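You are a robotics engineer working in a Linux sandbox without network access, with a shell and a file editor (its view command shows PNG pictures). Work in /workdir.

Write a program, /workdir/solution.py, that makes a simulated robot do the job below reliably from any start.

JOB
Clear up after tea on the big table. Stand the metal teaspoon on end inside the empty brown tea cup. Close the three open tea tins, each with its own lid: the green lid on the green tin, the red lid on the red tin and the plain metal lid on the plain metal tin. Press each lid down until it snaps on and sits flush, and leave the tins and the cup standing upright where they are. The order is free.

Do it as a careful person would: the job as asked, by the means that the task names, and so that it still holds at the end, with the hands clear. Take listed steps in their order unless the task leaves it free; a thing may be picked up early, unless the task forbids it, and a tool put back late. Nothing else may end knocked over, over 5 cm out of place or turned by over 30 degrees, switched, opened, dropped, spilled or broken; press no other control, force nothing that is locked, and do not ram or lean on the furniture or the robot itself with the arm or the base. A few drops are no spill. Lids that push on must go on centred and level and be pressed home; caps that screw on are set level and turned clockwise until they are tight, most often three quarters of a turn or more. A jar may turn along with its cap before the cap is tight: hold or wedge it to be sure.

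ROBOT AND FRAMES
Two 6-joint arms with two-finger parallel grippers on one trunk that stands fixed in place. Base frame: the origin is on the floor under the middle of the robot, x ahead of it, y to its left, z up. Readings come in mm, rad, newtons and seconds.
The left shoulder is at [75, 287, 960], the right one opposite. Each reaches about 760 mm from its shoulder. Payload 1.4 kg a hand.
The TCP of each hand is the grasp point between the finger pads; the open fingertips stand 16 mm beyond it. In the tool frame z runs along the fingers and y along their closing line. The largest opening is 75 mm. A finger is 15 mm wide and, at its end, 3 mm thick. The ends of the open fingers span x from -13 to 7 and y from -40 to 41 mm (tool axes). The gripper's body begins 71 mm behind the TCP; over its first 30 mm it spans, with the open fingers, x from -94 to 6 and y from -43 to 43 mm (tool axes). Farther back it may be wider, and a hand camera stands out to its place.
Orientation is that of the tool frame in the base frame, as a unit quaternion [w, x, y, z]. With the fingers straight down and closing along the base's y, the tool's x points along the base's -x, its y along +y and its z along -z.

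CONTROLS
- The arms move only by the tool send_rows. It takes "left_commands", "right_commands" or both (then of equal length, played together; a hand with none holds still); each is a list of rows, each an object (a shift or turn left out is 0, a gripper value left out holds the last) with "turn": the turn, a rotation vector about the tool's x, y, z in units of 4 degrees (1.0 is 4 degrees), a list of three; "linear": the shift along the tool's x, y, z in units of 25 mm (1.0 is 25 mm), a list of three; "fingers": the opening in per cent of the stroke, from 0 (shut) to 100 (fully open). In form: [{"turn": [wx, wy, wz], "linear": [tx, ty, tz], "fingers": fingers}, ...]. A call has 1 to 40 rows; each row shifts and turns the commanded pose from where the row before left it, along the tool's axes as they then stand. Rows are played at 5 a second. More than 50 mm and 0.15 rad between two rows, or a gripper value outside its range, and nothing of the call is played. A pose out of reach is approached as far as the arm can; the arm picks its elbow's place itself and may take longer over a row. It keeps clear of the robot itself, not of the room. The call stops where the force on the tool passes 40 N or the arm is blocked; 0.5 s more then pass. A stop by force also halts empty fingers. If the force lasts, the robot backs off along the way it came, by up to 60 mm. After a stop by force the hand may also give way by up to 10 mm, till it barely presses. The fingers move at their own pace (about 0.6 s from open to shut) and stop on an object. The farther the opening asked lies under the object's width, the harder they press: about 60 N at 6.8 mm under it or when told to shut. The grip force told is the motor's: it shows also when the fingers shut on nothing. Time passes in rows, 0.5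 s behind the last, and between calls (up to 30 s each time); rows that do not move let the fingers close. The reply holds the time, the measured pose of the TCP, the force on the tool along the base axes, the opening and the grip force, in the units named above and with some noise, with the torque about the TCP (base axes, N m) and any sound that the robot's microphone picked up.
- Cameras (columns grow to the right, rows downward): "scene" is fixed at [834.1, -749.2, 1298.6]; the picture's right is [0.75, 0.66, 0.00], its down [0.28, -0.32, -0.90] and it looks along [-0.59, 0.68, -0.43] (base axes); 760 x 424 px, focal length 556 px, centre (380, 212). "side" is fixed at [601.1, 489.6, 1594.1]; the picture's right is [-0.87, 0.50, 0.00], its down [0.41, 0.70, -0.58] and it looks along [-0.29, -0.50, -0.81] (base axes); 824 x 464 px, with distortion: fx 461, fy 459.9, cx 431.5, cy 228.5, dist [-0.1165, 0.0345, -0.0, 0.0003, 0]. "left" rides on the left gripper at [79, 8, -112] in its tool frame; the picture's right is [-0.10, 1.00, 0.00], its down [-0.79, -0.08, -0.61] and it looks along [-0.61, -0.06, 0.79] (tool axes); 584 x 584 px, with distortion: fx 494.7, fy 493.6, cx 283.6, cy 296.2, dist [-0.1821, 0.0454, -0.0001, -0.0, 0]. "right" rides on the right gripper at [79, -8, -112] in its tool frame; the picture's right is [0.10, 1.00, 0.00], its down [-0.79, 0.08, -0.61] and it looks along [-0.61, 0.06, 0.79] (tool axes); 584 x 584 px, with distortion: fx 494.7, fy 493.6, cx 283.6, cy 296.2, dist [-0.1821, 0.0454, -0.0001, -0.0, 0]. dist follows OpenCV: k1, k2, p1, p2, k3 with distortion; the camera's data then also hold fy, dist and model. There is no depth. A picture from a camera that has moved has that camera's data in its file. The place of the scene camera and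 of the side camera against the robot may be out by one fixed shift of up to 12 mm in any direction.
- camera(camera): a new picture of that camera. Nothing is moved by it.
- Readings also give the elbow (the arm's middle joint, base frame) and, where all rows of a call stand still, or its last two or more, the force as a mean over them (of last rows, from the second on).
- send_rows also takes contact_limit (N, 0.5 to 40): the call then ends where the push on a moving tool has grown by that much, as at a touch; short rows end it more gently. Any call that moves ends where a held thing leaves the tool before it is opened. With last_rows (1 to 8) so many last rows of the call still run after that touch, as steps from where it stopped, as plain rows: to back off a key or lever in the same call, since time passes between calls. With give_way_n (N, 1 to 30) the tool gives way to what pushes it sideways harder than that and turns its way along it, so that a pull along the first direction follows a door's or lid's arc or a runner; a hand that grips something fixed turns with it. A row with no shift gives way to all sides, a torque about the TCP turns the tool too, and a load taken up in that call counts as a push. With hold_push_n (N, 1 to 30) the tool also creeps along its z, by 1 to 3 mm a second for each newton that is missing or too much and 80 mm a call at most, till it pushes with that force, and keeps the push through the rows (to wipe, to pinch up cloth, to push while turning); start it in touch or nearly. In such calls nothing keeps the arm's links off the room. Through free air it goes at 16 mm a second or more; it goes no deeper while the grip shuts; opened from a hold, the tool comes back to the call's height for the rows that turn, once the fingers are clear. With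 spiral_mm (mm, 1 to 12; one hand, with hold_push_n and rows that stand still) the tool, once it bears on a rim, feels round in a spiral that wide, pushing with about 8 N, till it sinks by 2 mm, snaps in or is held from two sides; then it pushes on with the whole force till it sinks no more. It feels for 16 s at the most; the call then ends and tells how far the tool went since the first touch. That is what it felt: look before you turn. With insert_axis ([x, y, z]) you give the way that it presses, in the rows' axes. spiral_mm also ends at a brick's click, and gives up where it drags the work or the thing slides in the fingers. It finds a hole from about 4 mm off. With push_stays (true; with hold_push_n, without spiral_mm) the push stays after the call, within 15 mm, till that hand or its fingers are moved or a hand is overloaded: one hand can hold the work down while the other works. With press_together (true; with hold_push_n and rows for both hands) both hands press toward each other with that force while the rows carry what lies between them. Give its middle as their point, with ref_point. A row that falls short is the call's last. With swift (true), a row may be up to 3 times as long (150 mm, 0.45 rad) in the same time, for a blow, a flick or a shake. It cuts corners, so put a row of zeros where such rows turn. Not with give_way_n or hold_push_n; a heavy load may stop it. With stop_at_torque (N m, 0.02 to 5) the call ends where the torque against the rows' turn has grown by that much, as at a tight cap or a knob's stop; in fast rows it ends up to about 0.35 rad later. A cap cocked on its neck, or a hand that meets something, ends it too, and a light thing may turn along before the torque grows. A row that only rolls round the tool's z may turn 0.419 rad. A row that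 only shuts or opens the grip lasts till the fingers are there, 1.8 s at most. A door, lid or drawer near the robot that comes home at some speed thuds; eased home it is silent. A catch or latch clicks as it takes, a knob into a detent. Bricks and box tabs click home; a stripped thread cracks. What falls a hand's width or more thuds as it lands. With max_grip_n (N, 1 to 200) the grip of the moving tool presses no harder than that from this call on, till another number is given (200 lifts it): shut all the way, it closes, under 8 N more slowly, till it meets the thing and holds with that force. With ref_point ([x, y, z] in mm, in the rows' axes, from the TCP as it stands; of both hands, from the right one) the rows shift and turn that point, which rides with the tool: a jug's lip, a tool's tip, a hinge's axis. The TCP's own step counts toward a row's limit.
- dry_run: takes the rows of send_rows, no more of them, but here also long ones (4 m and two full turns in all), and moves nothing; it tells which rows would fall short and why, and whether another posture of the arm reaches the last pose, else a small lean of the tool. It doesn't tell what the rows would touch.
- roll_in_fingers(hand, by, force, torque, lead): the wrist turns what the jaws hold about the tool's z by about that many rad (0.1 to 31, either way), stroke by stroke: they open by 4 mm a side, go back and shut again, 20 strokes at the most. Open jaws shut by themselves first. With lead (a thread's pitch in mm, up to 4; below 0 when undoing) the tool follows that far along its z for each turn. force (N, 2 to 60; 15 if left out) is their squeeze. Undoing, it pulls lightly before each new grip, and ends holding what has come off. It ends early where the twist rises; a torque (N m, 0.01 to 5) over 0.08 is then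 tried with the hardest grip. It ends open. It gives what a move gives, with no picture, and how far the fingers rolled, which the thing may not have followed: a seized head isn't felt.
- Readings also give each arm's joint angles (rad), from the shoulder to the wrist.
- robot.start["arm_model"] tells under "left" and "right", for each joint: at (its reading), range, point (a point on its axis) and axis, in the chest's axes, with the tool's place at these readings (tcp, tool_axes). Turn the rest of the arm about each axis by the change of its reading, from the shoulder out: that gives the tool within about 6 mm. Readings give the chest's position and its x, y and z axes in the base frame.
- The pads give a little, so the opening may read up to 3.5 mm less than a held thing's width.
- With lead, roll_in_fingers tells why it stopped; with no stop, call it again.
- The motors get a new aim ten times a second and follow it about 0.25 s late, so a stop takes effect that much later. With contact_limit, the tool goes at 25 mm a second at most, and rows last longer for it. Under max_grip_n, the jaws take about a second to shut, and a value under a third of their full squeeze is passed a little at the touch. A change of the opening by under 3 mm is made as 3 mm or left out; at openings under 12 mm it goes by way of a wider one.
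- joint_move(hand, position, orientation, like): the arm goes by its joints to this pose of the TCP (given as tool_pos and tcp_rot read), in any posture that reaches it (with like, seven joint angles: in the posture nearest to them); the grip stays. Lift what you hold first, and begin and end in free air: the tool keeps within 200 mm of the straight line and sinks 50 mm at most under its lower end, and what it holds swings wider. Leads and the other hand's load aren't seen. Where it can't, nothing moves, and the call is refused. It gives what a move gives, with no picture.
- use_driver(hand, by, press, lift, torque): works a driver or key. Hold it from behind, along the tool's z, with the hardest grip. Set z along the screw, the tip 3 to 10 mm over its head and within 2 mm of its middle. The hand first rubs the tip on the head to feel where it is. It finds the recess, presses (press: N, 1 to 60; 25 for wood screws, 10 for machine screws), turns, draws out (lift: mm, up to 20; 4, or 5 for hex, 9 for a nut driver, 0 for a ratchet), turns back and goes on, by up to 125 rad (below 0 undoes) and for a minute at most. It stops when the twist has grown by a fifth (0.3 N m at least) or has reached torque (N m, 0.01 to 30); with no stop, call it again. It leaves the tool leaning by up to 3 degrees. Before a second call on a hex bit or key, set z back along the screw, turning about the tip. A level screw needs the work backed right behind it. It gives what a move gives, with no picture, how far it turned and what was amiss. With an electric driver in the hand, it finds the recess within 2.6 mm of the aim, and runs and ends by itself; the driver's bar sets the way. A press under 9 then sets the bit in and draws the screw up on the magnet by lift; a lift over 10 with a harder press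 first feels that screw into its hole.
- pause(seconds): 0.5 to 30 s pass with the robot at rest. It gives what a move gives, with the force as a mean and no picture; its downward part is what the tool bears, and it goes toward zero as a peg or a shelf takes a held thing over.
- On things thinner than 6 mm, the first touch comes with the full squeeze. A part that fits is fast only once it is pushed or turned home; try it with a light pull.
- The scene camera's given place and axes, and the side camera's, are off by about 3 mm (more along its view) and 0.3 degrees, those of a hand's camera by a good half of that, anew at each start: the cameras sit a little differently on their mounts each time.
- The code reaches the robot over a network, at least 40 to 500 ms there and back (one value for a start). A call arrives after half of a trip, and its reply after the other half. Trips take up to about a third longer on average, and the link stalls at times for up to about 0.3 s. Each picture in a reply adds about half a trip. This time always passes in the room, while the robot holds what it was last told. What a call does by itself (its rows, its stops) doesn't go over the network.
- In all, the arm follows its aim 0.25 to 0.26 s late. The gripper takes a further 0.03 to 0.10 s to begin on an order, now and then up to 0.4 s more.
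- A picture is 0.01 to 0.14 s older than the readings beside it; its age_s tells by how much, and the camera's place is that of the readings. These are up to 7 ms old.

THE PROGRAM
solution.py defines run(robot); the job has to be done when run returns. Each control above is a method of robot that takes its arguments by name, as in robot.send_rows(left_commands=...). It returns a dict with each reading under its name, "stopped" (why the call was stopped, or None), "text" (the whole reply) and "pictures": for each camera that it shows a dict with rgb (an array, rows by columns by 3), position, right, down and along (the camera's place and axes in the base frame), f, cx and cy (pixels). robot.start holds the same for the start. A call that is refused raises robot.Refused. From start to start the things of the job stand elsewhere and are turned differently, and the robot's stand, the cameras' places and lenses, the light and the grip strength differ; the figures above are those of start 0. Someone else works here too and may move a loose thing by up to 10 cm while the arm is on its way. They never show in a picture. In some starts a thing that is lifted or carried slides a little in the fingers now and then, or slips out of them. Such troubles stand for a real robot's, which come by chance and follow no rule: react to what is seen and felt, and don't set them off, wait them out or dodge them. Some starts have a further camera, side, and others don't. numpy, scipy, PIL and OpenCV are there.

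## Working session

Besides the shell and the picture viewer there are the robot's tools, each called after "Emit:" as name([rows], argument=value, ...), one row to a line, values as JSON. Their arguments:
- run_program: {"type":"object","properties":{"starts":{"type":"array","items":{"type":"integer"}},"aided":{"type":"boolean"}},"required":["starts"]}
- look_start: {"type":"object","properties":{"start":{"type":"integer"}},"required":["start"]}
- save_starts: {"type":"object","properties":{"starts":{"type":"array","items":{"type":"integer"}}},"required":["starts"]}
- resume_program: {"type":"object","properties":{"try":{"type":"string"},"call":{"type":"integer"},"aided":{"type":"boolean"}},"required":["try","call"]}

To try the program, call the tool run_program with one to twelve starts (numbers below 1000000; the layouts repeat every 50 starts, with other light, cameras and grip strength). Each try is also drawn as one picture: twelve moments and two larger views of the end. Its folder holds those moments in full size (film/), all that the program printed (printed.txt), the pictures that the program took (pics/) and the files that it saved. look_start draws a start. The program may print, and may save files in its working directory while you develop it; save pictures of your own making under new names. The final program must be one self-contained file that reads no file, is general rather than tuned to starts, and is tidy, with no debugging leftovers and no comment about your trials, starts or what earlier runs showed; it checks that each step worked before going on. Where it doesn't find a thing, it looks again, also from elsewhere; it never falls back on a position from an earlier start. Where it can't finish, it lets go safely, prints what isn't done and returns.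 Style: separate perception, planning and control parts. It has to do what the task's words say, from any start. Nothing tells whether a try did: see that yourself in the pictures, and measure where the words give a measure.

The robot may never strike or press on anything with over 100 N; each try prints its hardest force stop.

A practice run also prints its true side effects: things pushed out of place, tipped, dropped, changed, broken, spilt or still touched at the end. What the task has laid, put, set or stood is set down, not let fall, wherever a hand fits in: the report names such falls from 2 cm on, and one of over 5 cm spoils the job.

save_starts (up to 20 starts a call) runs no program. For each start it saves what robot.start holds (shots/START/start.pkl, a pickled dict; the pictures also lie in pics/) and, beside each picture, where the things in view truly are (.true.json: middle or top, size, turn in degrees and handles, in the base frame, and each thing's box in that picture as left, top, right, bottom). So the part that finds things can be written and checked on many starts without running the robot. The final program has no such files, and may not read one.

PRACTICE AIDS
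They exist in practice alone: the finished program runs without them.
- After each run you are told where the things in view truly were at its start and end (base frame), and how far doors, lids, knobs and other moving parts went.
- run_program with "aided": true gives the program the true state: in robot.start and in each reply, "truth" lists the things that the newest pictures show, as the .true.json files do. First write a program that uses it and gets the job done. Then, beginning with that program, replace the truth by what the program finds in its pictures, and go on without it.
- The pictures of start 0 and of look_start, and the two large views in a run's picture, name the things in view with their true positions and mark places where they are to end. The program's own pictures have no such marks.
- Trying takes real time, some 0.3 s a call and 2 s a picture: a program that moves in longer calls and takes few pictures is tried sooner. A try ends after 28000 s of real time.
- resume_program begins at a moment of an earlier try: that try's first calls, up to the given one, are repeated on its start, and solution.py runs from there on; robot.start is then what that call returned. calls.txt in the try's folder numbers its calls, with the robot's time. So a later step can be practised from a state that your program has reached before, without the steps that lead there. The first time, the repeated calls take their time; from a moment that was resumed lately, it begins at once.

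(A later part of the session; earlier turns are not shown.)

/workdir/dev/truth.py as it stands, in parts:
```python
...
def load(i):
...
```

```bash
cd /workdir; ls . dev dev/src runs; cat dev/src/00_head.py; cat dev/kin.py
```

```text
.:
dev
pics
runs
shots
solution.py
start0

dev:
ba.py
base0.py
e1.py
e2.py
e3.py
e4.py
e5.py
e6.py
e7.py
exlib.py
fit0.py
geo.py
kin.py
p.npy
rec.py
src
state.py
t1.py
t2.py
t3.py
t4.py
t5.py
truth.py

dev/src:
00_head.py

runs:
003_start0
004_start0
005_start0
006_start0
006_start1
007_start0
008_start0
009_start11
009_start14
009_start2
009_start3
009_start7
009_start9
"""Clear up after tea: close three tins with their lids, stand the teaspoon in the brown cup.

Parts: geometry helpers, perception, planning, control, and the job itself.
Lengths are in mm, angles in rad, positions in the base frame unless said otherwise.
"""
from dataclasses import dataclass, field, replace

import cv2
import numpy as np
from scipy.ndimage import maximum_filter
from scipy.spatial.transform import Rotation

# ============================================================ geometry

UP = np.array([0.0, 0.0, 1.0])
DEG = np.pi / 180


def unit(v):
    return v / np.maximum(np.linalg.norm(v, axis=-1, keepdims=True), 1e-12)


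def rot_x(a):
    c, s = np.cos(a), np.sin(a)
    return np.array([[1, 0, 0], [0, c, -s], [0, s, c]])


def rot_y(a):
    c, s = np.cos(a), np.sin(a)
    return np.array([[c, 0, s], [0, 1, 0], [-s, 0, c]])


def rot_z(a):
    c, s = np.cos(a), np.sin(a)
    return np.array([[c, -s, 0], [s, c, 0], [0, 0, 1]])


def turn_by(vector):
    return Rotation.from_rotvec(vector).as_matrix()


def turn_of(matrix):
    return Rotation.from_matrix(matrix).as_rotvec()


def turn_between(a, b):
    """The shortest turn that takes direction a to direction b."""
    axis = np.cross(a, b)
    return turn_by(unit(axis) * np.arctan2(np.linalg.norm(axis), a @ b))


def angle_between(a, b):
    return np.arctan2(np.linalg.norm(np.cross(a, b)), a @ b)


def heading(yaw):
    return np.array([np.cos(yaw), np.sin(yaw), 0.0])


def across(v, axis):
    """The part of v that lies square to a unit axis."""
    return v - (v @ axis)[..., None] * axis


def hand_axes(yaw, pitch):
    """Tool axes with a level closing line; the fingers lean by pitch from straight down toward yaw."""
    return rot_z(yaw) @ rot_y(np.pi - pitch)

class Kinematics:
    """Closed-form model of one arm, measured out of robot.start['arm_model']."""

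    def __init__(self, model, chest):
        used = [0, 1, 3, 4, 5, 6]
        at = np.array(model["at"])[used]
        pts = np.array(model["point"])[used] + chest
        axes = np.array(model["axis"])[used]
        tool = np.array(model["tool_axes"]).T
        self.limits = np.array(model["range"])[used]
        self.foot = np.array([pts[0, 0], pts[0, 1], pts[1, 2]])
        self.crank = np.linalg.norm(pts[1, :2] - pts[0, :2])
        self.upper = np.linalg.norm(pts[2] - pts[1])
        self.fore = np.linalg.norm(pts[3] - pts[2])
        wrist = pts[4] + axes[4] * ((pts[3] - pts[4]) @ axes[4])
        self.neck = np.linalg.norm(wrist - pts[3])
        self.wrist_to_tcp = tool.T @ (np.array(model["tcp"]) + chest - wrist)
        self.sign = np.ones(6)
        self.zero = np.zeros(6)
        own = self.inverse(np.array(model["tcp"]) + chest, tool)[0]
        self.sign = np.sign(np.sum(self.frames(own)[2] * axes, axis=1))
        self.zero = at - self.sign * own
        self.limits = np.sort((self.limits - self.zero[:, None]) * self.sign[:, None], axis=1)

    def frames(self, q):
        """TCP position and axes, joint axes, and points on them."""
        turn = rot_z(q[0])
        side = turn[:, 1]
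        pitch = np.cumsum(q[1:4])
        link = [turn @ [np.sin(a), 0.0, np.cos(a)] for a in pitch]
        shoulder = self.foot + self.crank * turn[:, 0]
        elbow = shoulder + self.upper * link[0]
        knuckle = elbow + self.fore * link[1]
        wrist = knuckle + self.neck * link[2]
        hand = turn @ rot_y(pitch[2])
        tool = hand @ rot_x(q[4]) @ rot_z(q[5])
        axes = np.array([UP, side, side, side, hand[:, 0], tool[:, 2]])
        points = np.array([self.foot, shoulder, elbow, knuckle, wrist, wrist])
        return wrist + tool @ self.wrist_to_tcp, tool, axes, points

    def inverse(self, pos, tool):
        """Joint angles for a pose, and the room (rad) left to the nearest limit."""
        wrist = pos - tool @ self.wrist_to_tcp - self.foot
        yaw = np.arctan2(wrist[1], wrist[0])
        local = rot_z(-yaw) @ tool
        pitch = np.arctan2(local[0, 2], local[2, 2]) % (2 * np.pi)
        swing = -np.arcsin(np.clip(local[1, 2], -1, 1))
        rest = rot_x(-swing) @ rot_y(-pitch) @ local
        out = np.hypot(*wrist[:2]) - self.crank - self.neck * np.sin(pitch)
        high = wrist[2] - self.neck * np.cos(pitch)
        cosine = (out ** 2 + high ** 2 - self.upper ** 2 - self.fore ** 2) / (2 * self.upper * self.fore)
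        bend = np.arccos(np.clip(cosine, -1, 1))
        lift = np.arctan2(out, high) - np.arctan2(self.fore * np.sin(bend), self.upper + self.fore * np.cos(bend))
        q = np.array([yaw, lift, bend, pitch - lift - bend, swing, np.arctan2(rest[1, 0], rest[0, 0])])
        room = min(np.min(q - self.limits[:, 0]), np.min(self.limits[:, 1] - q), bend - 0.25)
        return q, room - max(0.0, cosine - 1)

    def jacobian(self, q):
        pos, _, axes, points = self.frames(q)
        return np.vstack([np.cross(axes, pos - points).T, axes.T])
```

```bash
cd /workdir; cat dev/fit0.py; cat dev/exlib.py
```

```text
FINGER = np.array([[7,0,16],[-7,0,16],[7,3.5,16],[7,9,-12],[-20,0,-12],[7,26,-56],[7,26,-75],[7,0,-75],[-60,0,-75],[-60,26,-75]],float)

class View:
    def __init__(self, picture, tool=None, opening=75.0):
        self.rgb = np.asarray(picture["rgb"])[..., :3].astype(np.uint8)
        self.eye = np.array(picture["position"], float)
        axes = np.array([picture["right"], picture["down"], picture["along"]], float).T
        u, _, vt = np.linalg.svd(axes)
        self.axes = u @ vt
        self.focal = np.array([picture["f"], picture.get("fy", picture["f"])], float)
        self.middle = np.array([picture["cx"], picture["cy"]], float) + PIXOFF
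        self.dist = np.array(picture.get("dist", np.zeros(5)), float)
        self.lab = cv2.cvtColor(cv2.GaussianBlur(self.rgb.astype(np.float32) / 255, (0, 0), 0.7), cv2.COLOR_RGB2Lab)
        self.free = np.ones(self.rgb.shape[:2], np.uint8)
        if tool is not None:
            for side in (-1, 1):
                finger = (FINGER + [0, opening / 2, 0]) * [1, side, 1]
                self.cover(tool[0] + finger @ tool[1].T, 5)
            body = np.array([[x,y,z] for x in (-94,8) for y in (-55,55) for z in (-62,-80)],float)
            self.cover(tool[0] + body @ tool[1].T, 5)
        self.free[:2] = self.free[-2:] = self.free[:, :2] = self.free[:, -2:] = 0

    def cover(self, points, margin):
        hull = cv2.convexHull(np.clip(self.project(points), -3000, 3000).astype(np.int32))
        cv2.fillConvexPoly(self.free, hull, 0)
        cv2.polylines(self.free, [hull], True, 0, 2 * margin)

    def project(self, points):
        c = (points - self.eye) @ self.axes
        xy = c[..., :2] / np.maximum(c[..., 2:], 1.0)
        r2 = np.minimum(np.sum(xy ** 2, axis=-1, keepdims=True), 1.5)
        k1, k2, _, _, k3 = self.dist
        return xy * (1 + r2 * (k1 + r2 * (k2 + r2 * k3))) * self.focal + self.middle

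    def rays(self, pixels):
        matrix = np.array([[self.focal[0], 0, self.middle[0]], [0, self.focal[1], self.middle[1]], [0, 0, 1]])
        xy = cv2.undistortPoints(np.asarray(pixels, float).reshape(-1, 1, 2), matrix, self.dist)[:, 0]
        return unit(np.c_[xy, np.ones(len(xy))] @ self.axes.T)

    def sample(self, image, pixels, how=cv2.INTER_LINEAR):
        flat = pixels.reshape(-1, pixels.shape[-2], 2).astype(np.float32)
        out = cv2.remap(image, flat, None, how, borderMode=cv2.BORDER_REPLICATE)
        return out.reshape(pixels.shape[:-1] + image.shape[2:])

    def sees(self, pixels):
        return self.sample(self.free, pixels, cv2.INTER_NEAREST) > 0
PIXOFF=-0.5

def outline(shape, top, axis, eye):
    """Points (relative to the top's middle), their tangents and feature numbers."""
    toward = eye - top
    height = toward @ axis
    front = unit(across(toward, axis)); side = np.cross(axis, front)
    away = toward @ front
    pts, tan, ids = [], [], []
    for k, f in enumerate(shape):
        if f[0] in ('rim', 'band'):
            _, r, h = f[:3]
            half = np.arccos(min(r / max(away, 1e-6), 1.0))
            if f[0] == 'rim' and height + h > 0.06 * away:
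                a = np.linspace(-np.pi, np.pi, 60, endpoint=False)
            else:
                a = np.linspace(-0.88 * half, 0.88 * half, 24)
            out = np.outer(np.cos(a), front) + np.outer(np.sin(a), side)
            pts.append(r * out - h * axis); tan.append(np.cross(axis, out)); ids += [k] * len(a)
        else:
            _, r0, h0, r1, h1 = f[:5]
            slope = (r1 - r0) / (h1 - h0)
            c = (r0 - slope * (height + h0)) / max(away, 1e-6)
            if abs(c) >= 1: continue
            s = np.linspace(0, 1, max(4, int((h1 - h0) / 3.5)))[:, None]
            for sign in (-1, 1):
                out = c * front + sign * np.sqrt(1 - c * c) * side
                p0, p1 = r0 * out - h0 * axis, r1 * out - h1 * axis
                pts.append(p0 + s * (p1 - p0)); tan.append(np.tile(unit(p1 - p0), (len(s), 1))); ids += [k] * len(s)
    return np.vstack(pts), np.vstack(tan), np.array(ids)

def edges_near(view, points, tangents, reach):
    """For each point: pixel, normal, and the places and strengths of the edges that cross the normal."""
    pixels = view.project(points)
    along = unit(view.project(points + 0.3 * tangents) - pixels)
    normal = along[:, ::-1] * [1, -1]
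    steps = np.arange(-reach - 2, reach + 3)
    grid = (pixels[:, None, None] + np.arange(-3, 4, 1.5)[:, None, None] * along[:, None, None] + steps[:, None] * normal[:, None, None])
    profile = view.sample(view.lab, grid).mean(axis=1)
    slope = np.linalg.norm(profile[:, 2:] - profile[:, :-2], axis=-1) / 2
    free = view.sees(grid[:, 2])[:, 2:-2]
    before, mid, after = slope[:, :-2], slope[:, 1:-1], slope[:, 2:]
    peak = (mid > before) & (mid >= after) & free
    place = steps[2:-2] + 0.5 * (before - after) / np.minimum(before - 2 * mid + after, -1e-6) * peak
    strength = peak * mid ** 2 / (mid ** 2 + 1.5 ** 2)
    return pixels, normal, place, strength, free[:, reach]

def fit(view, shape, top, axis, reaches=(14, 8, 5, 3), lean=3 * DEG, slack=20.0, dbg=None):
    top0, axis0 = top.copy(), axis.copy()
    e1 = unit(np.cross(axis0, [0.3, 1, 0])); e2 = np.cross(axis0, e1)
    x = np.zeros(5)
    prior = np.diag([slack ** -2] * 3 + [lean ** -2] * 2)
    for reach in reaches:
        rel, tan, ids = outline(shape, top, axis, view.eye)
        pixels, normal, place, strength, free = edges_near(view, top + rel, tan, reach)
        moves = [np.tile(d, (len(rel), 1)) for d in np.eye(3)] + [np.cross(e, rel) for e in (e1, e2)]
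        J = np.stack([np.sum((view.project(top + rel + 0.01 * m) - pixels) * normal, axis=1) / 0.01 for m in moves], axis=1)
        step = np.zeros(5)
        for sigma in np.geomspace(reach / 2, max(reach / 5, 0.7), 6):
            miss = place - (J @ step)[:, None]
            w = strength * np.exp(-0.5 * (miss / sigma) ** 2)
            w /= w.sum(axis=1, keepdims=True) + 0.15
            noise = 4 * max(sigma, 1.0) ** 2
            H = J.T @ (J * w.sum(axis=1)[:, None]) / noise + prior
            step = np.linalg.solve(H, J.T @ (w * place).sum(axis=1) / noise - prior @ x)
        x += step
        top = top0 + x[:3]
        axis = turn_by(x[3] * e1 + x[4] * e2) @ axis0
    miss = place - (J @ step)[:, None]
    hit = (strength * np.exp(-0.5 * (miss / 1.2) ** 2)).max(axis=1)
    if dbg is not None:
        dbg.update(pix=pixels + normal * (J @ step)[:, None], hit=hit, ids=ids, free=free, normal=normal, miss=miss, w=w, strength=strength, rel=rel)
    return top, axis, hit[free].mean() if free.any() else 0, np.linalg.inv(H)
LID=[('rim',36.3,0),('wall',37,3,37,26),('band',37,26.7)]
MLID=[('rim',35.2,0),('wall',36.1,3,36.1,26),('band',36.1,26.7)]
CAD=[('rim',33.8,.2),('wall',33.8,3,33.8,20),('wall',36.05,31,36.05,102),('band',33.8,23.3),('band',36.05,23.7),('band',36.05,25.9)]
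TIN=[('rim',32.6,.2),('wall',32.8,3,32.8,20),('wall',35.9,38,35.9,118),('band',32.8,23.6),('band',35.9,31.2),('band',35.9,123.9)]
def getview(A,tag):
    r=A.look(tag); return View(r['pictures'][A.n],(A.p,A.R),A.w)
def search(v,sh,P,axis=UP,span=8):
    best=None
    for dx in np.arange(-span,span+1,8):
      for dy in np.arange(-span,span+1,8):
        for dz in (-span,0,span) if span else (0,):
          t,a,s,C=fit(v,sh,P+[dx,dy,dz],axis)
          if best is None or s>best[2]: best=(t,a,s,C)
    return best
def settle(A,p,R,tag,n=3):
    A.go(p,R,tag,hold=1)
    for i in range(n):
        e=p-A.p
        if np.linalg.norm(e)<1.2: break
        A.go(A.cp+e*.8,ex(rv(R@A.R.T)*.7)@A.cR,tag+'+')
def cover_lid(v,t,a,r=37):
    an=np.linspace(0,6.28,40); e1=unit(np.cross(a,[0,1,0])); e2=np.cross(a,e1)
    c=r*(np.outer(np.cos(an),e1)+np.outer(np.sin(an),e2))
    v.cover(np.vstack([t+c,t+c-28*a]),4)
def tr(r,P):
    return [(x['centre'],x['tilt']) for x in r['truth'] if 'tilt' in x and np.hypot(*(np.array(x['centre'][:2])-P[:2]))<50]
def extra(r): return [l for l in r['text'].split('\n') if not l.startswith(('left','right','chest','time','truth'))]
```

```bash
cd /workdir; cat dev/base0.py; cat dev/e5.py; cat dev/e6.py; cat dev/e7.py; cat dev/rec.py; cat dev/truth.py
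```

```text
import numpy as np, cv2, pickle, time
from scipy.spatial.transform import Rotation as Rot
np.set_printoptions(precision=2, suppress=True, linewidth=200)
def q2R(q): return Rot.from_quat([q[1],q[2],q[3],q[0]]).as_matrix()
def rv(R): return Rot.from_matrix(R).as_rotvec()
def ex(v): return Rot.from_rotvec(v).as_matrix()
def pose_R(yaw,pitch):
    yaw,pitch=np.radians([yaw,pitch])
    return ex([0,0,yaw])@ex([0,-pitch,0])@np.diag([-1.,1,-1])
LOG=[]
class Arm:
    def __init__(s,robot,name):
        s.robot=robot; s.n=name; s.upd(robot.start); s.cp=s.p.copy(); s.cR=s.R.copy()
    def upd(s,r,tag=''):
        n=s.n; s.r=r
        s.p=np.array(r[n+'_tool_pos'],float); s.R=q2R(r[n+'_tcp_rot']); s.F=np.array(r[n+'_force']); s.w=r[n+'_grip_width']
        s.q=np.array(r[n+'_joint angles'])
    def rows(s,p,R,step=30,ang=0.12,f=None,n=None):
        n=n or max(1,int(np.ceil(max(np.linalg.norm(p-s.cp)/step,np.linalg.norm(rv(s.cR.T@R))/ang))))
        w=rv(s.cR.T@R)/n; d=(p-s.cp)/n; Rc=s.cR; out=[]
        for i in range(n):
            row={'linear':(Rc.T@d/25).tolist(),'turn':(np.degrees(w)/4).tolist()}
            if f is not None: row['fingers']=f
            out.append(row); Rc=Rc@ex(w)
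        s.cp=np.array(p,float); s.cR=R
        return out
    def send(s,rows,tag='',**k):
        r=s.robot.send_rows(**{s.n+'_commands':rows},**k); s.upd(r); s.show(tag); return r
    def show(s,tag):
        r=s.r
        LOG.append(dict(tag=tag,arm=s.n,cp=s.cp.copy(),cR=s.cR.copy(),r={k:v for k,v in r.items()}))
        print(f"{tag:10s} t={r['time_s']:.1f} cmd{s.cp} err{s.p-s.cp} rot{np.degrees(rv(s.R@s.cR.T))} F{s.F} w={s.w} g={r[s.n+'_grip_force']}", r['stopped'] or '', list(r.get('pictures',{})))
    def go(s,p,R=None,tag='',step=30,ang=.12,f=None,n=None,hold=0,**k):
        R=s.cR if R is None else R
        return s.send(s.rows(np.array(p,float),R,step,ang,f,n)+[{'linear':[0,0,0]}]*hold,tag,**k)
    def look(s,tag='',cam=None):
        r=s.robot.camera(camera=cam or s.n)
        LOG.append(dict(tag=tag,arm=s.n,cp=s.cp.copy(),cR=s.cR.copy(),r={k:v for k,v in r.items()}))
        return r
def dump(): pickle.dump(LOG,open('log.pkl','wb'))
def truth(robot,name):
    t=robot.start['truth']
    return sorted([x for x in t if x['name']==name],key=lambda x:x['centre'][1])
def run(robot):
    A=Arm(robot,'right')
    try:
        R=pose_R(0,30); f=np.array([1.,0,0]); P=np.array([400,-290,768.])
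        A.go([300,-350,950],pose_R(0,20))
        A.go(P-30*f+[0,0,35],R,'look',hold=1)
        t,a,s,_=search(getview(A,'lid'),LID,P); print('lid',t,a,s)
        R=turn_between(UP,a)@R; f=unit(across(f,a)); y=np.cross(a,f)
        G=t-6*a-3*y
        settle(A,G-30*f,R,'pre2')
        A.go(A.cp+28*f,None,'in',step=4,hold=1)
        A.go(A.cp,None,'shut',f=0,hold=4)
        t,a,s,_=fit(getview(A,'lid4'),LID,t,a); print('lid',t,a,s,A.R.T@(t-A.p),A.R.T@a)
        lt,la=A.R.T@(t-A.p),A.R.T@a
        A.go(A.cp+[0,0,150],None,'lift',hold=1)
        T=np.array([542,-261,849.])+[0,3,-8]
        A.go(T+[-35,0,28+25]-A.cR@lt,None,'over',hold=1)
        v=getview(A,'al')
        t,a,s,_=fit(v,LID,A.p+A.R@lt,A.R@la); lt,la=A.R.T@(t-A.p),A.R.T@a; print('held',lt,la,s)
        cover_lid(v,t,a)
        T,ta,s,C=search(v,CAD,T,a,8); print('tin',T,ta,s)
        f=unit(across(f,ta)); y=np.cross(ta,f)
        R=turn_by(-6*DEG*y)@turn_between(a,ta)@A.R
        mouth=lt-28*la
        def rel(): 
            d=A.p+A.R@mouth-T; return np.array([d@f,d@y,d@ta])
        settle(A,T+ta*10-7*f-R@mouth,R,'hook'); print(rel())
        v=getview(A,'al'); cover_lid(v,A.p+A.R@lt,A.R@la)
        T,ta,s,C=fit(v,CAD,T,ta,lean=.3*DEG); print('tin',T,ta,s,rel())
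        r=A.go(A.cp-y*rel()[1]-12*ta,None,'down',step=3,hold=1); print(rel(),tr(r,T))
        for k in range(9):
            r=A.go(A.cp+1.5*f-1*ta,None,'fwd',step=2,hold=1); print(rel(),tr(r,T),extra(r))
            if k%2==0: A.look('fwd')
        A.look('end')
    finally: dump()
def run(robot):
    A=Arm(robot,'right'); A.cp=CP; A.cR=CR
    K=Kinematics(MODEL['right'],np.array([0,0,960.])); kp=np.array([80,80,80,60,10,10.])
    try:
        T=np.array([543.45,-257.27,842.45]); ta=unit(np.array([.02,0,1]))
        R=turn_by(6*DEG*np.array([0,1,0]))@A.R; p0=A.p.copy()-[1,0,0]
        r=A.go(p0-[0,0,10],R,'level',step=2,ang=.02,hold=2); print(tr(r,T),extra(r))
        A.look('lv')
        for F in (4,8,12,16,20,24,28,32,36):
            p=A.p+across(p0-A.p,ta)
            q=K.inverse(p,R)[0]; J=K.jacobian(q)[:3]/1000
            pc,Rc=K.frames(q+J.T@(-F*ta)/kp)[:2]
            r=A.go(pc,Rc,'F%d'%F,step=10,ang=.04,hold=2); print(A.p,np.degrees(rv(A.R@R.T)),r['right_mean force'],tr(r,T),extra(r))
            if r['stopped']: break
            if F%8==0: A.look('F')
        r=A.go(A.p,R,'relax',hold=2); print(tr(r,T))
        A.look('end')
    finally: dump()
def run(robot):
    T=robot.start['truth']
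    def th(n): return sorted([np.array(x['centre']) for x in T if x['name']==n],key=lambda c:c[1])
    A=Arm(robot,'right'); B=Arm(robot,'left'); A.show=B.show=lambda t:None
    rng=np.random.default_rng(int(abs(A.p[0])*10))
    def look(X,tag): robot.tag=tag; robot.camera(camera=X.n)
    def close(X,P,pitch,back,up,tag,dyaw=25):
        foot=np.array([60,-300 if X is A else 300]); d=P[:2]-foot
        yaw=np.degrees(np.arctan2(d[1],d[0]))+rng.uniform(-dyaw,dyaw)
        R=pose_R(yaw,pitch); f=heading(yaw*DEG); p=P-f*back+[0,0,up]
        X.go([p[0],p[1],930],R,step=45,ang=.14)
        X.go(p,R,hold=2); look(X,tag)
        X.go([p[0],p[1],930],R,step=45)
    for X,s in ((B,1),(A,-1)):
        X.go([260,s*400,1000],pose_R(0,5),step=45)
    for X,s in ((B,1),(A,-1)):
        for x,y in ((280,340),(420,340),(400,120),(280,120)):
            X.go([x,s*y,1000],pose_R(0,5),step=45,hold=2); look(X,'survey')
        L=th('tea caddy lid'); C=th('tea caddy')
        if X is A:
            close(X,L[0]+[0,0,14],30,45,60,'glid'); close(X,th('tea tin lid')[0]+[0,0,14],30,45,60,'mlid')
            close(X,C[0]+[0,0,55],30,50,50,'gtin',10); close(X,th('tea tin')[0]+[0,0,66],35,50,50,'mtin',10)
        else:
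            close(X,L[1]+[0,0,14],30,45,60,'rlid'); close(X,C[1]+[0,0,55],30,50,50,'rtin',10)
            close(X,th('teaspoon')[0],15,20,150,'spoon',40)
            close(X,th('brown tea cup')[0]+[0,0,39],20,30,80,'cup',60)
        X.go([260,s*450,1000],pose_R(0,5),step=45,ang=.14)

import pickle as _pk
np.set_printoptions(precision=2, suppress=True, linewidth=200)
class _Rec:
    def __init__(s, robot):
        s._r = robot; s.start = robot.start; s.Refused = robot.Refused; s.log = [('start', {}, robot.start, '')]; s.tag=''
    def __getattr__(s, name):
        fn = getattr(s._r, name)
        def call(**k):
            r = fn(**k)
            c = dict(r)
            if c.get('pictures'):
                c['pictures'] = {n: {**p, 'rgb': cv2.imencode('.png', p['rgb'])[1]} for n, p in c['pictures'].items()}
            s.log.append((name, k, c, s.tag)); return r
        return call
_run = run
def run(robot):
    global REC
    REC = r = _Rec(robot)
    try: _run(r)
    finally: _pk.dump(r.log, open('log.pkl', 'wb'))
import pickle,json,glob
def load(i):
    s=pickle.load(open(f'/workdir/shots/{i}/start.pkl','rb'))
    T={}
    for f in glob.glob(f'/workdir/shots/{i}/pics/*.true.json'):
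        d=json.load(open(f))
        for t in d['things']:
            k=(t['name'],tuple(t.get('centre',t.get('top',[0]))))
            if k not in T or 'size' in t: T[k]=t
    return s,list(T.values())
if __name__=='__main__':
  for i in range(30):
    s,T=load(i)
    print(i)
    for t in sorted(T,key=lambda t:(t['name'],t['centre'][1])): 
        if 'size' in t: print('   ',t['name'],[int(x) for x in t['centre']],[int(x) for x in t['size']],t['yaw'],t.get('handles',''))
        else: print('   ',t)
```

```bash
cd /workdir; cat dev/ba.py; cat dev/geo.py | head -50; ls runs/009_start2 runs/009_start2/pics | head -60
```

```text
import sys,copy; sys.path.insert(0,'dev')
exec(open('dev/base0.py').read()+open('dev/src/00_head.py').read()+open('dev/fit0.py').read())
from truth import load
NAMES='l_r l_h l_w l_b  m_r m_h m_w m_b  c_r c_n c_hn c_hl c_hb c_w c_hf c_hm t_r t_n t_hn t_hs t_hf t_w'.split()
P0=np.array([36.2,.5,36.6,28, 35.2,.5,35.6,28, 33.8,33.8,25,25,27.5,36,107,70, 33,33,25,33,123,36.])
def shapes(p):
    d=dict(zip(NAMES,p)); g=lambda k:d[k]
    return {'tea caddy lid':[('rim',g('l_r'),g('l_h')),('wall',g('l_w'),3,g('l_w'),26),('band',g('l_w'),g('l_b'))],
    'tea tin lid':[('rim',g('m_r'),g('m_h')),('wall',g('m_w'),3,g('m_w'),26),('band',g('m_w'),g('m_b'))],
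    'tea caddy':[('rim',g('c_r'),0.2),('wall',g('c_n'),3,g('c_n'),20),('wall',g('c_w'),31,g('c_w'),102),('band',g('c_n'),g('c_hn')),('band',g('c_w'),g('c_hl')),('band',g('c_w'),g('c_hb')),('band',g('c_w'),g('c_hf')),('band',g('c_w'),g('c_hm'))],
    'tea tin':[('rim',g('t_r'),0.2),('wall',g('t_n'),3,g('t_n'),20),('wall',g('t_w'),38,g('t_w'),118),('band',g('t_n'),g('t_hn')),('band',g('t_w'),g('t_hs')),('band',g('t_w'),g('t_hf'))]}
def objs(T): return [(t['name'],np.array(t['centre'][:2]+[740+t['size'][2]-(0.0)]),t['size'][2]) for t in T if t['name'] in shapes(P0)]
def pts(O,p,eye):
    S=shapes(p); out=[outline(S[n],c,UP,eye) for n,c,h in O]
    return np.vstack([o[0]+c for o,(n,c,h) in zip(out,O)]),np.vstack([o[1] for o in out]),np.concatenate([np.full(len(o[0]),k) for k,o in enumerate(out)])
def visible(P,own,O,eye):
    ok=np.ones(len(P),bool); d=P-eye
    for k,(n,c,h) in enumerate(O):
        for s in np.linspace(.3,.98,40):
            q=eye+s*d; ok&=~((own!=k)&(np.hypot(*(q-c)[:,:2].T)<39)&(q[:,2]<c[2]+3))
    return ok
def moved(v,x):
    w=copy.copy(v); w.eye=v.eye+x[:3]; w.axes=ex(x[3:])@v.axes; return w
def lin(v,O,p,reach,shape=False):
    P,Tn,own=pts(O,p,v.eye)
    pix,nrm,place,st,free=edges_near(v,P,Tn,reach)
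    free&=visible(P,own,O,v.eye)&(((P-v.eye)@v.axes[:,2])>50); st=st*free[:,None]
    e=np.diag([.01]*3+[1e-5]*3)
    J=np.stack([np.sum((moved(v,d).project(P)-pix)*nrm,1)/d.sum() for d in e],1)
    Js=None
    if shape:
        Js=[]
        for d in np.eye(len(p))*1e-3:
            Q=pts(O,p+d,v.eye)[0]
            Js.append(np.sum((v.project(Q)-pix)*nrm,1)/1e-3 if len(Q)==len(P) else np.zeros(len(P)))
        Js=np.stack(Js,1)
    return J,Js,place,st,free
PR=np.diag([15.**-2]*3+[.06**-2]*3)
def camfit(v0,O,p,x,reaches):
    for reach in reaches:
        J,_,place,st,free=lin(moved(v0,x),O,p,reach); step=np.zeros(6)
        for sg in np.geomspace(reach/2,max(reach/5,.7),6):
            w=st*np.exp(-.5*((place-(J@step)[:,None])/sg)**2); w/=w.sum(1,keepdims=True)+.15
            n=4*max(sg,1)**2; H=J.T@(J*w.sum(1)[:,None])/n+PR
            step=np.linalg.solve(H,J.T@(w*place).sum(1)/n-PR@x)
        x=x+step
    hit=(st*np.exp(-.5*((place-(J@step)[:,None])/1.2)**2)).max(1)
    return x,hit[free].sum()/(free.sum()+20),free.sum(),np.sqrt(np.diag(np.linalg.inv(H)))
def solve(v,O,p):
    best=None
    for a in np.radians(np.arange(-4.5,4.6,1.5)):
        for b in np.radians(np.arange(-4.5,4.6,1.5)):
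            r=camfit(v,O,p,np.r_[0,0,0,a*v.axes[:,0]+b*v.axes[:,1]],(12,))
            if best is None or r[1]>best[1]: best=r
    return camfit(v,O,p,best[0],(10,6,4,3,3))
def logviews(path):
    L=pickle.load(open(path,'rb')); out=[]
    for e in L:
        r=e['r']
        if 'time_s' in r: last=r
        for n,pic in r.get('pictures',{}).items():
            if n in('left','right'): out.append((e['tag'],n,View(pic,(np.array(last[n+'_tool_pos']),q2R(last[n+'_tcp_rot'])),last[n+'_grip_width']),last,r.get('truth')))
    return out
if __name__=='__main__':
    s,T=load(0); O=objs(T); p=P0.copy(); D=[]
    for tag,n,v,r,_ in logviews('runs/003_start0/log.pkl')+logviews('runs/004_start0/log.pkl')+logviews('runs/005_start0/log.pkl')[:2]:
        x,sc,nf,sd=solve(v,O,p)
        if sc>.42 and nf>90: D.append([v,x,tag,n,r])
    for it in range(12):
        Hs=np.eye(len(p))/2.**2; g=np.zeros(len(p)); sg=[2,2,1.5,1.5,1.2,1.2,1,1,.8,.8,.8,.8][it]
        for d in D:
            v,x=d[:2]; x=d[1]=camfit(v,O,p,x,(4,3))[0]
            J,Js,place,st,free=lin(moved(v,x),O,p,5,True)
            w=st*np.exp(-.5*(place/sg)**2); w/=w.sum(1,keepdims=True)+.15; W=w.sum(1)[:,None]/4; y=(w*place).sum(1)/4
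            Hc=np.linalg.inv(J.T@(J*W)+PR); X=Js.T@(J*W)
            Hs+=Js.T@(Js*W)-X@Hc@X.T; g+=Js.T@y-X@Hc@(J.T@y-PR@x)
        p+=np.linalg.solve(Hs,g)
    print({k:(round(a,2),round(b,2)) for k,a,b in zip(NAMES,p.tolist(),np.sqrt(np.diag(np.linalg.inv(Hs))).tolist())})
    for v,x,tag,n,r in D:
        x,sc,nf,sd=camfit(v,O,p,x,(3,)); tcp=np.array(r[n+'_tool_pos'])
        print(tag,n,round(sc,2),nf,'eye',x[:3],'rot',np.degrees(x[3:]),'tcp',x[:3]+np.cross(x[3:],tcp-v.eye),'sd',sd*[1,1,1,57,57,57])
    np.save('dev/p.npy',p)
UP = np.array([0.0, 0.0, 1.0])
def rot_x(a):
    c, s = np.cos(a), np.sin(a)
    return np.array([[1, 0, 0], [0, c, -s], [0, s, c]])
def rot_y(a):
    c, s = np.cos(a), np.sin(a)
    return np.array([[c, 0, s], [0, 1, 0], [-s, 0, c]])
def rot_z(a):
    c, s = np.cos(a), np.sin(a)
    return np.array([[c, -s, 0], [s, c, 0], [0, 0, 1]])
runs/009_start2:
calls.txt
film
film.png
log.pkl
pics
printed.txt
solution.py

runs/009_start2/pics:
000_left.json
000_left.png
000_right.json
000_right.png
000_scene.json
000_scene.png
000_side.json
000_side.png
005_left.json
005_left.png
007_left.json
007_left.png
009_left.json
009_left.png
012_left.json
012_left.png
015_left.json
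015_left.png
020_left.json
020_left.png
025_left.json
025_left.png
030_left.json
030_left.png
034_right.json
034_right.png
037_right.json
037_right.png
039_right.json
039_right.png
041_right.json
041_right.png
045_right.json
045_right.png
050_right.json
050_right.png
054_right.json
054_right.png
059_right.json
059_right.png
```

View /workdir/start0/pics/000_scene.png

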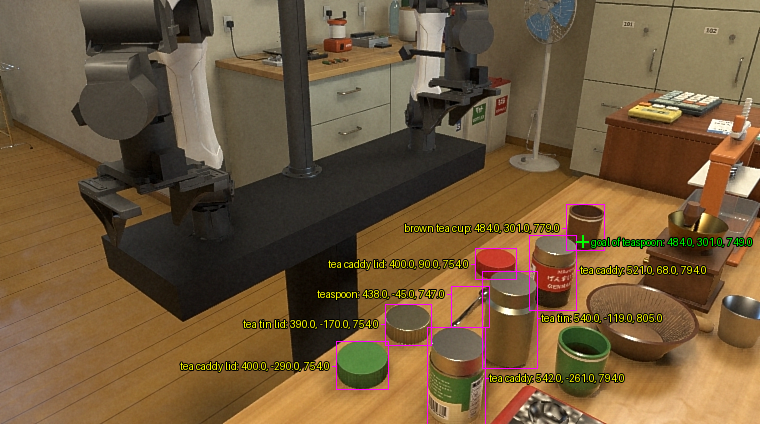

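```bash
cd /workdir; cat > dev/logs.py <<'E'
import pickle, cv2, numpy as np
def readlog(path):
    L=pickle.load(open(path,'rb'))
    for name,k,r,tag in L:
        for n,p in (r.get('pictures') or {}).items():
            if p['rgb'].ndim<3 or p['rgb'].shape[-1]!=3: p['rgb']=cv2.imdecode(p['rgb'],cv2.IMREAD_UNCHANGED)
    return L
def shots(path):
    """(tag, camera, picture, last reading, truth)"""
    out=[]
    for name,k,r,tag in readlog(path):
        if 'time_s' in r and 'left_tool_pos' in r: last=r
        for n,p in (r.get('pictures') or {}).items(): out.append((tag if name!='start' else 'start',n,p,last,r.get('truth')))
    return out
def sheet(imgs,cols,size,path):
    T=[cv2.resize(np.ascontiguousarray(i),size,interpolation=cv2.INTER_AREA) for i in imgs]
    while len(T)%cols: T.append(np.zeros_like(T[0]))
    cv2.imwrite(path,np.vstack([np.hstack(T[i:i+cols]) for i in range(0,len(T),cols)])[...,::-1])
E
python -c "
import sys; sys.path.insert(0,'dev')
from logs import *
S=shots('runs/009_start7/log.pkl')
print([(s[0],s[1]) for s in S])
print(S[5][2].keys(), S[5][4][:3])
sheet([s[2]['rgb'][::-1,::-1] for s in S if s[0]=='survey'],4,(400,400),'pics/a.png')
"
```

```text
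[('start', 'scene'), ('start', 'right'), ('start', 'left'), ('start', 'side'), ('survey', 'left'), ('survey', 'left'), ('survey', 'left'), ('survey', 'left'), ('rlid', 'left'), ('rtin', 'left'), ('spoon', 'left'), ('cup', 'left'), ('survey', 'right'), ('survey', 'right'), ('survey', 'right'), ('survey', 'right'), ('glid', 'right'), ('mlid', 'right'), ('gtin', 'right'), ('mtin', 'right')]
dict_keys(['position', 'right', 'down', 'along', 'f', 'cx', 'cy', 'fy', 'dist', 'model', 'age_s', 'rgb']) [{'name': 'tea caddy', 'centre': [530.0, -171.0, 794.0], 'size': [72.0, 72.0, 109.0], 'yaw': 139.0, 'tilt': 0, 'foot_top_z': [740.0, 849.0]}, {'name': 'tea caddy', 'centre': [492.0, 238.0, 794.0], 'size': [72.0, 72.0, 109.0], 'yaw': -80.0, 'tilt': 0, 'foot_top_z': [740.0, 849.0]}, {'name': 'tea tin', 'centre': [552.0, -14.0, 805.0], 'size': [72.0, 72.0, 131.0], 'yaw': 100.0, 'tilt': 0, 'foot_top_z': [740.0, 871.0]}]
```

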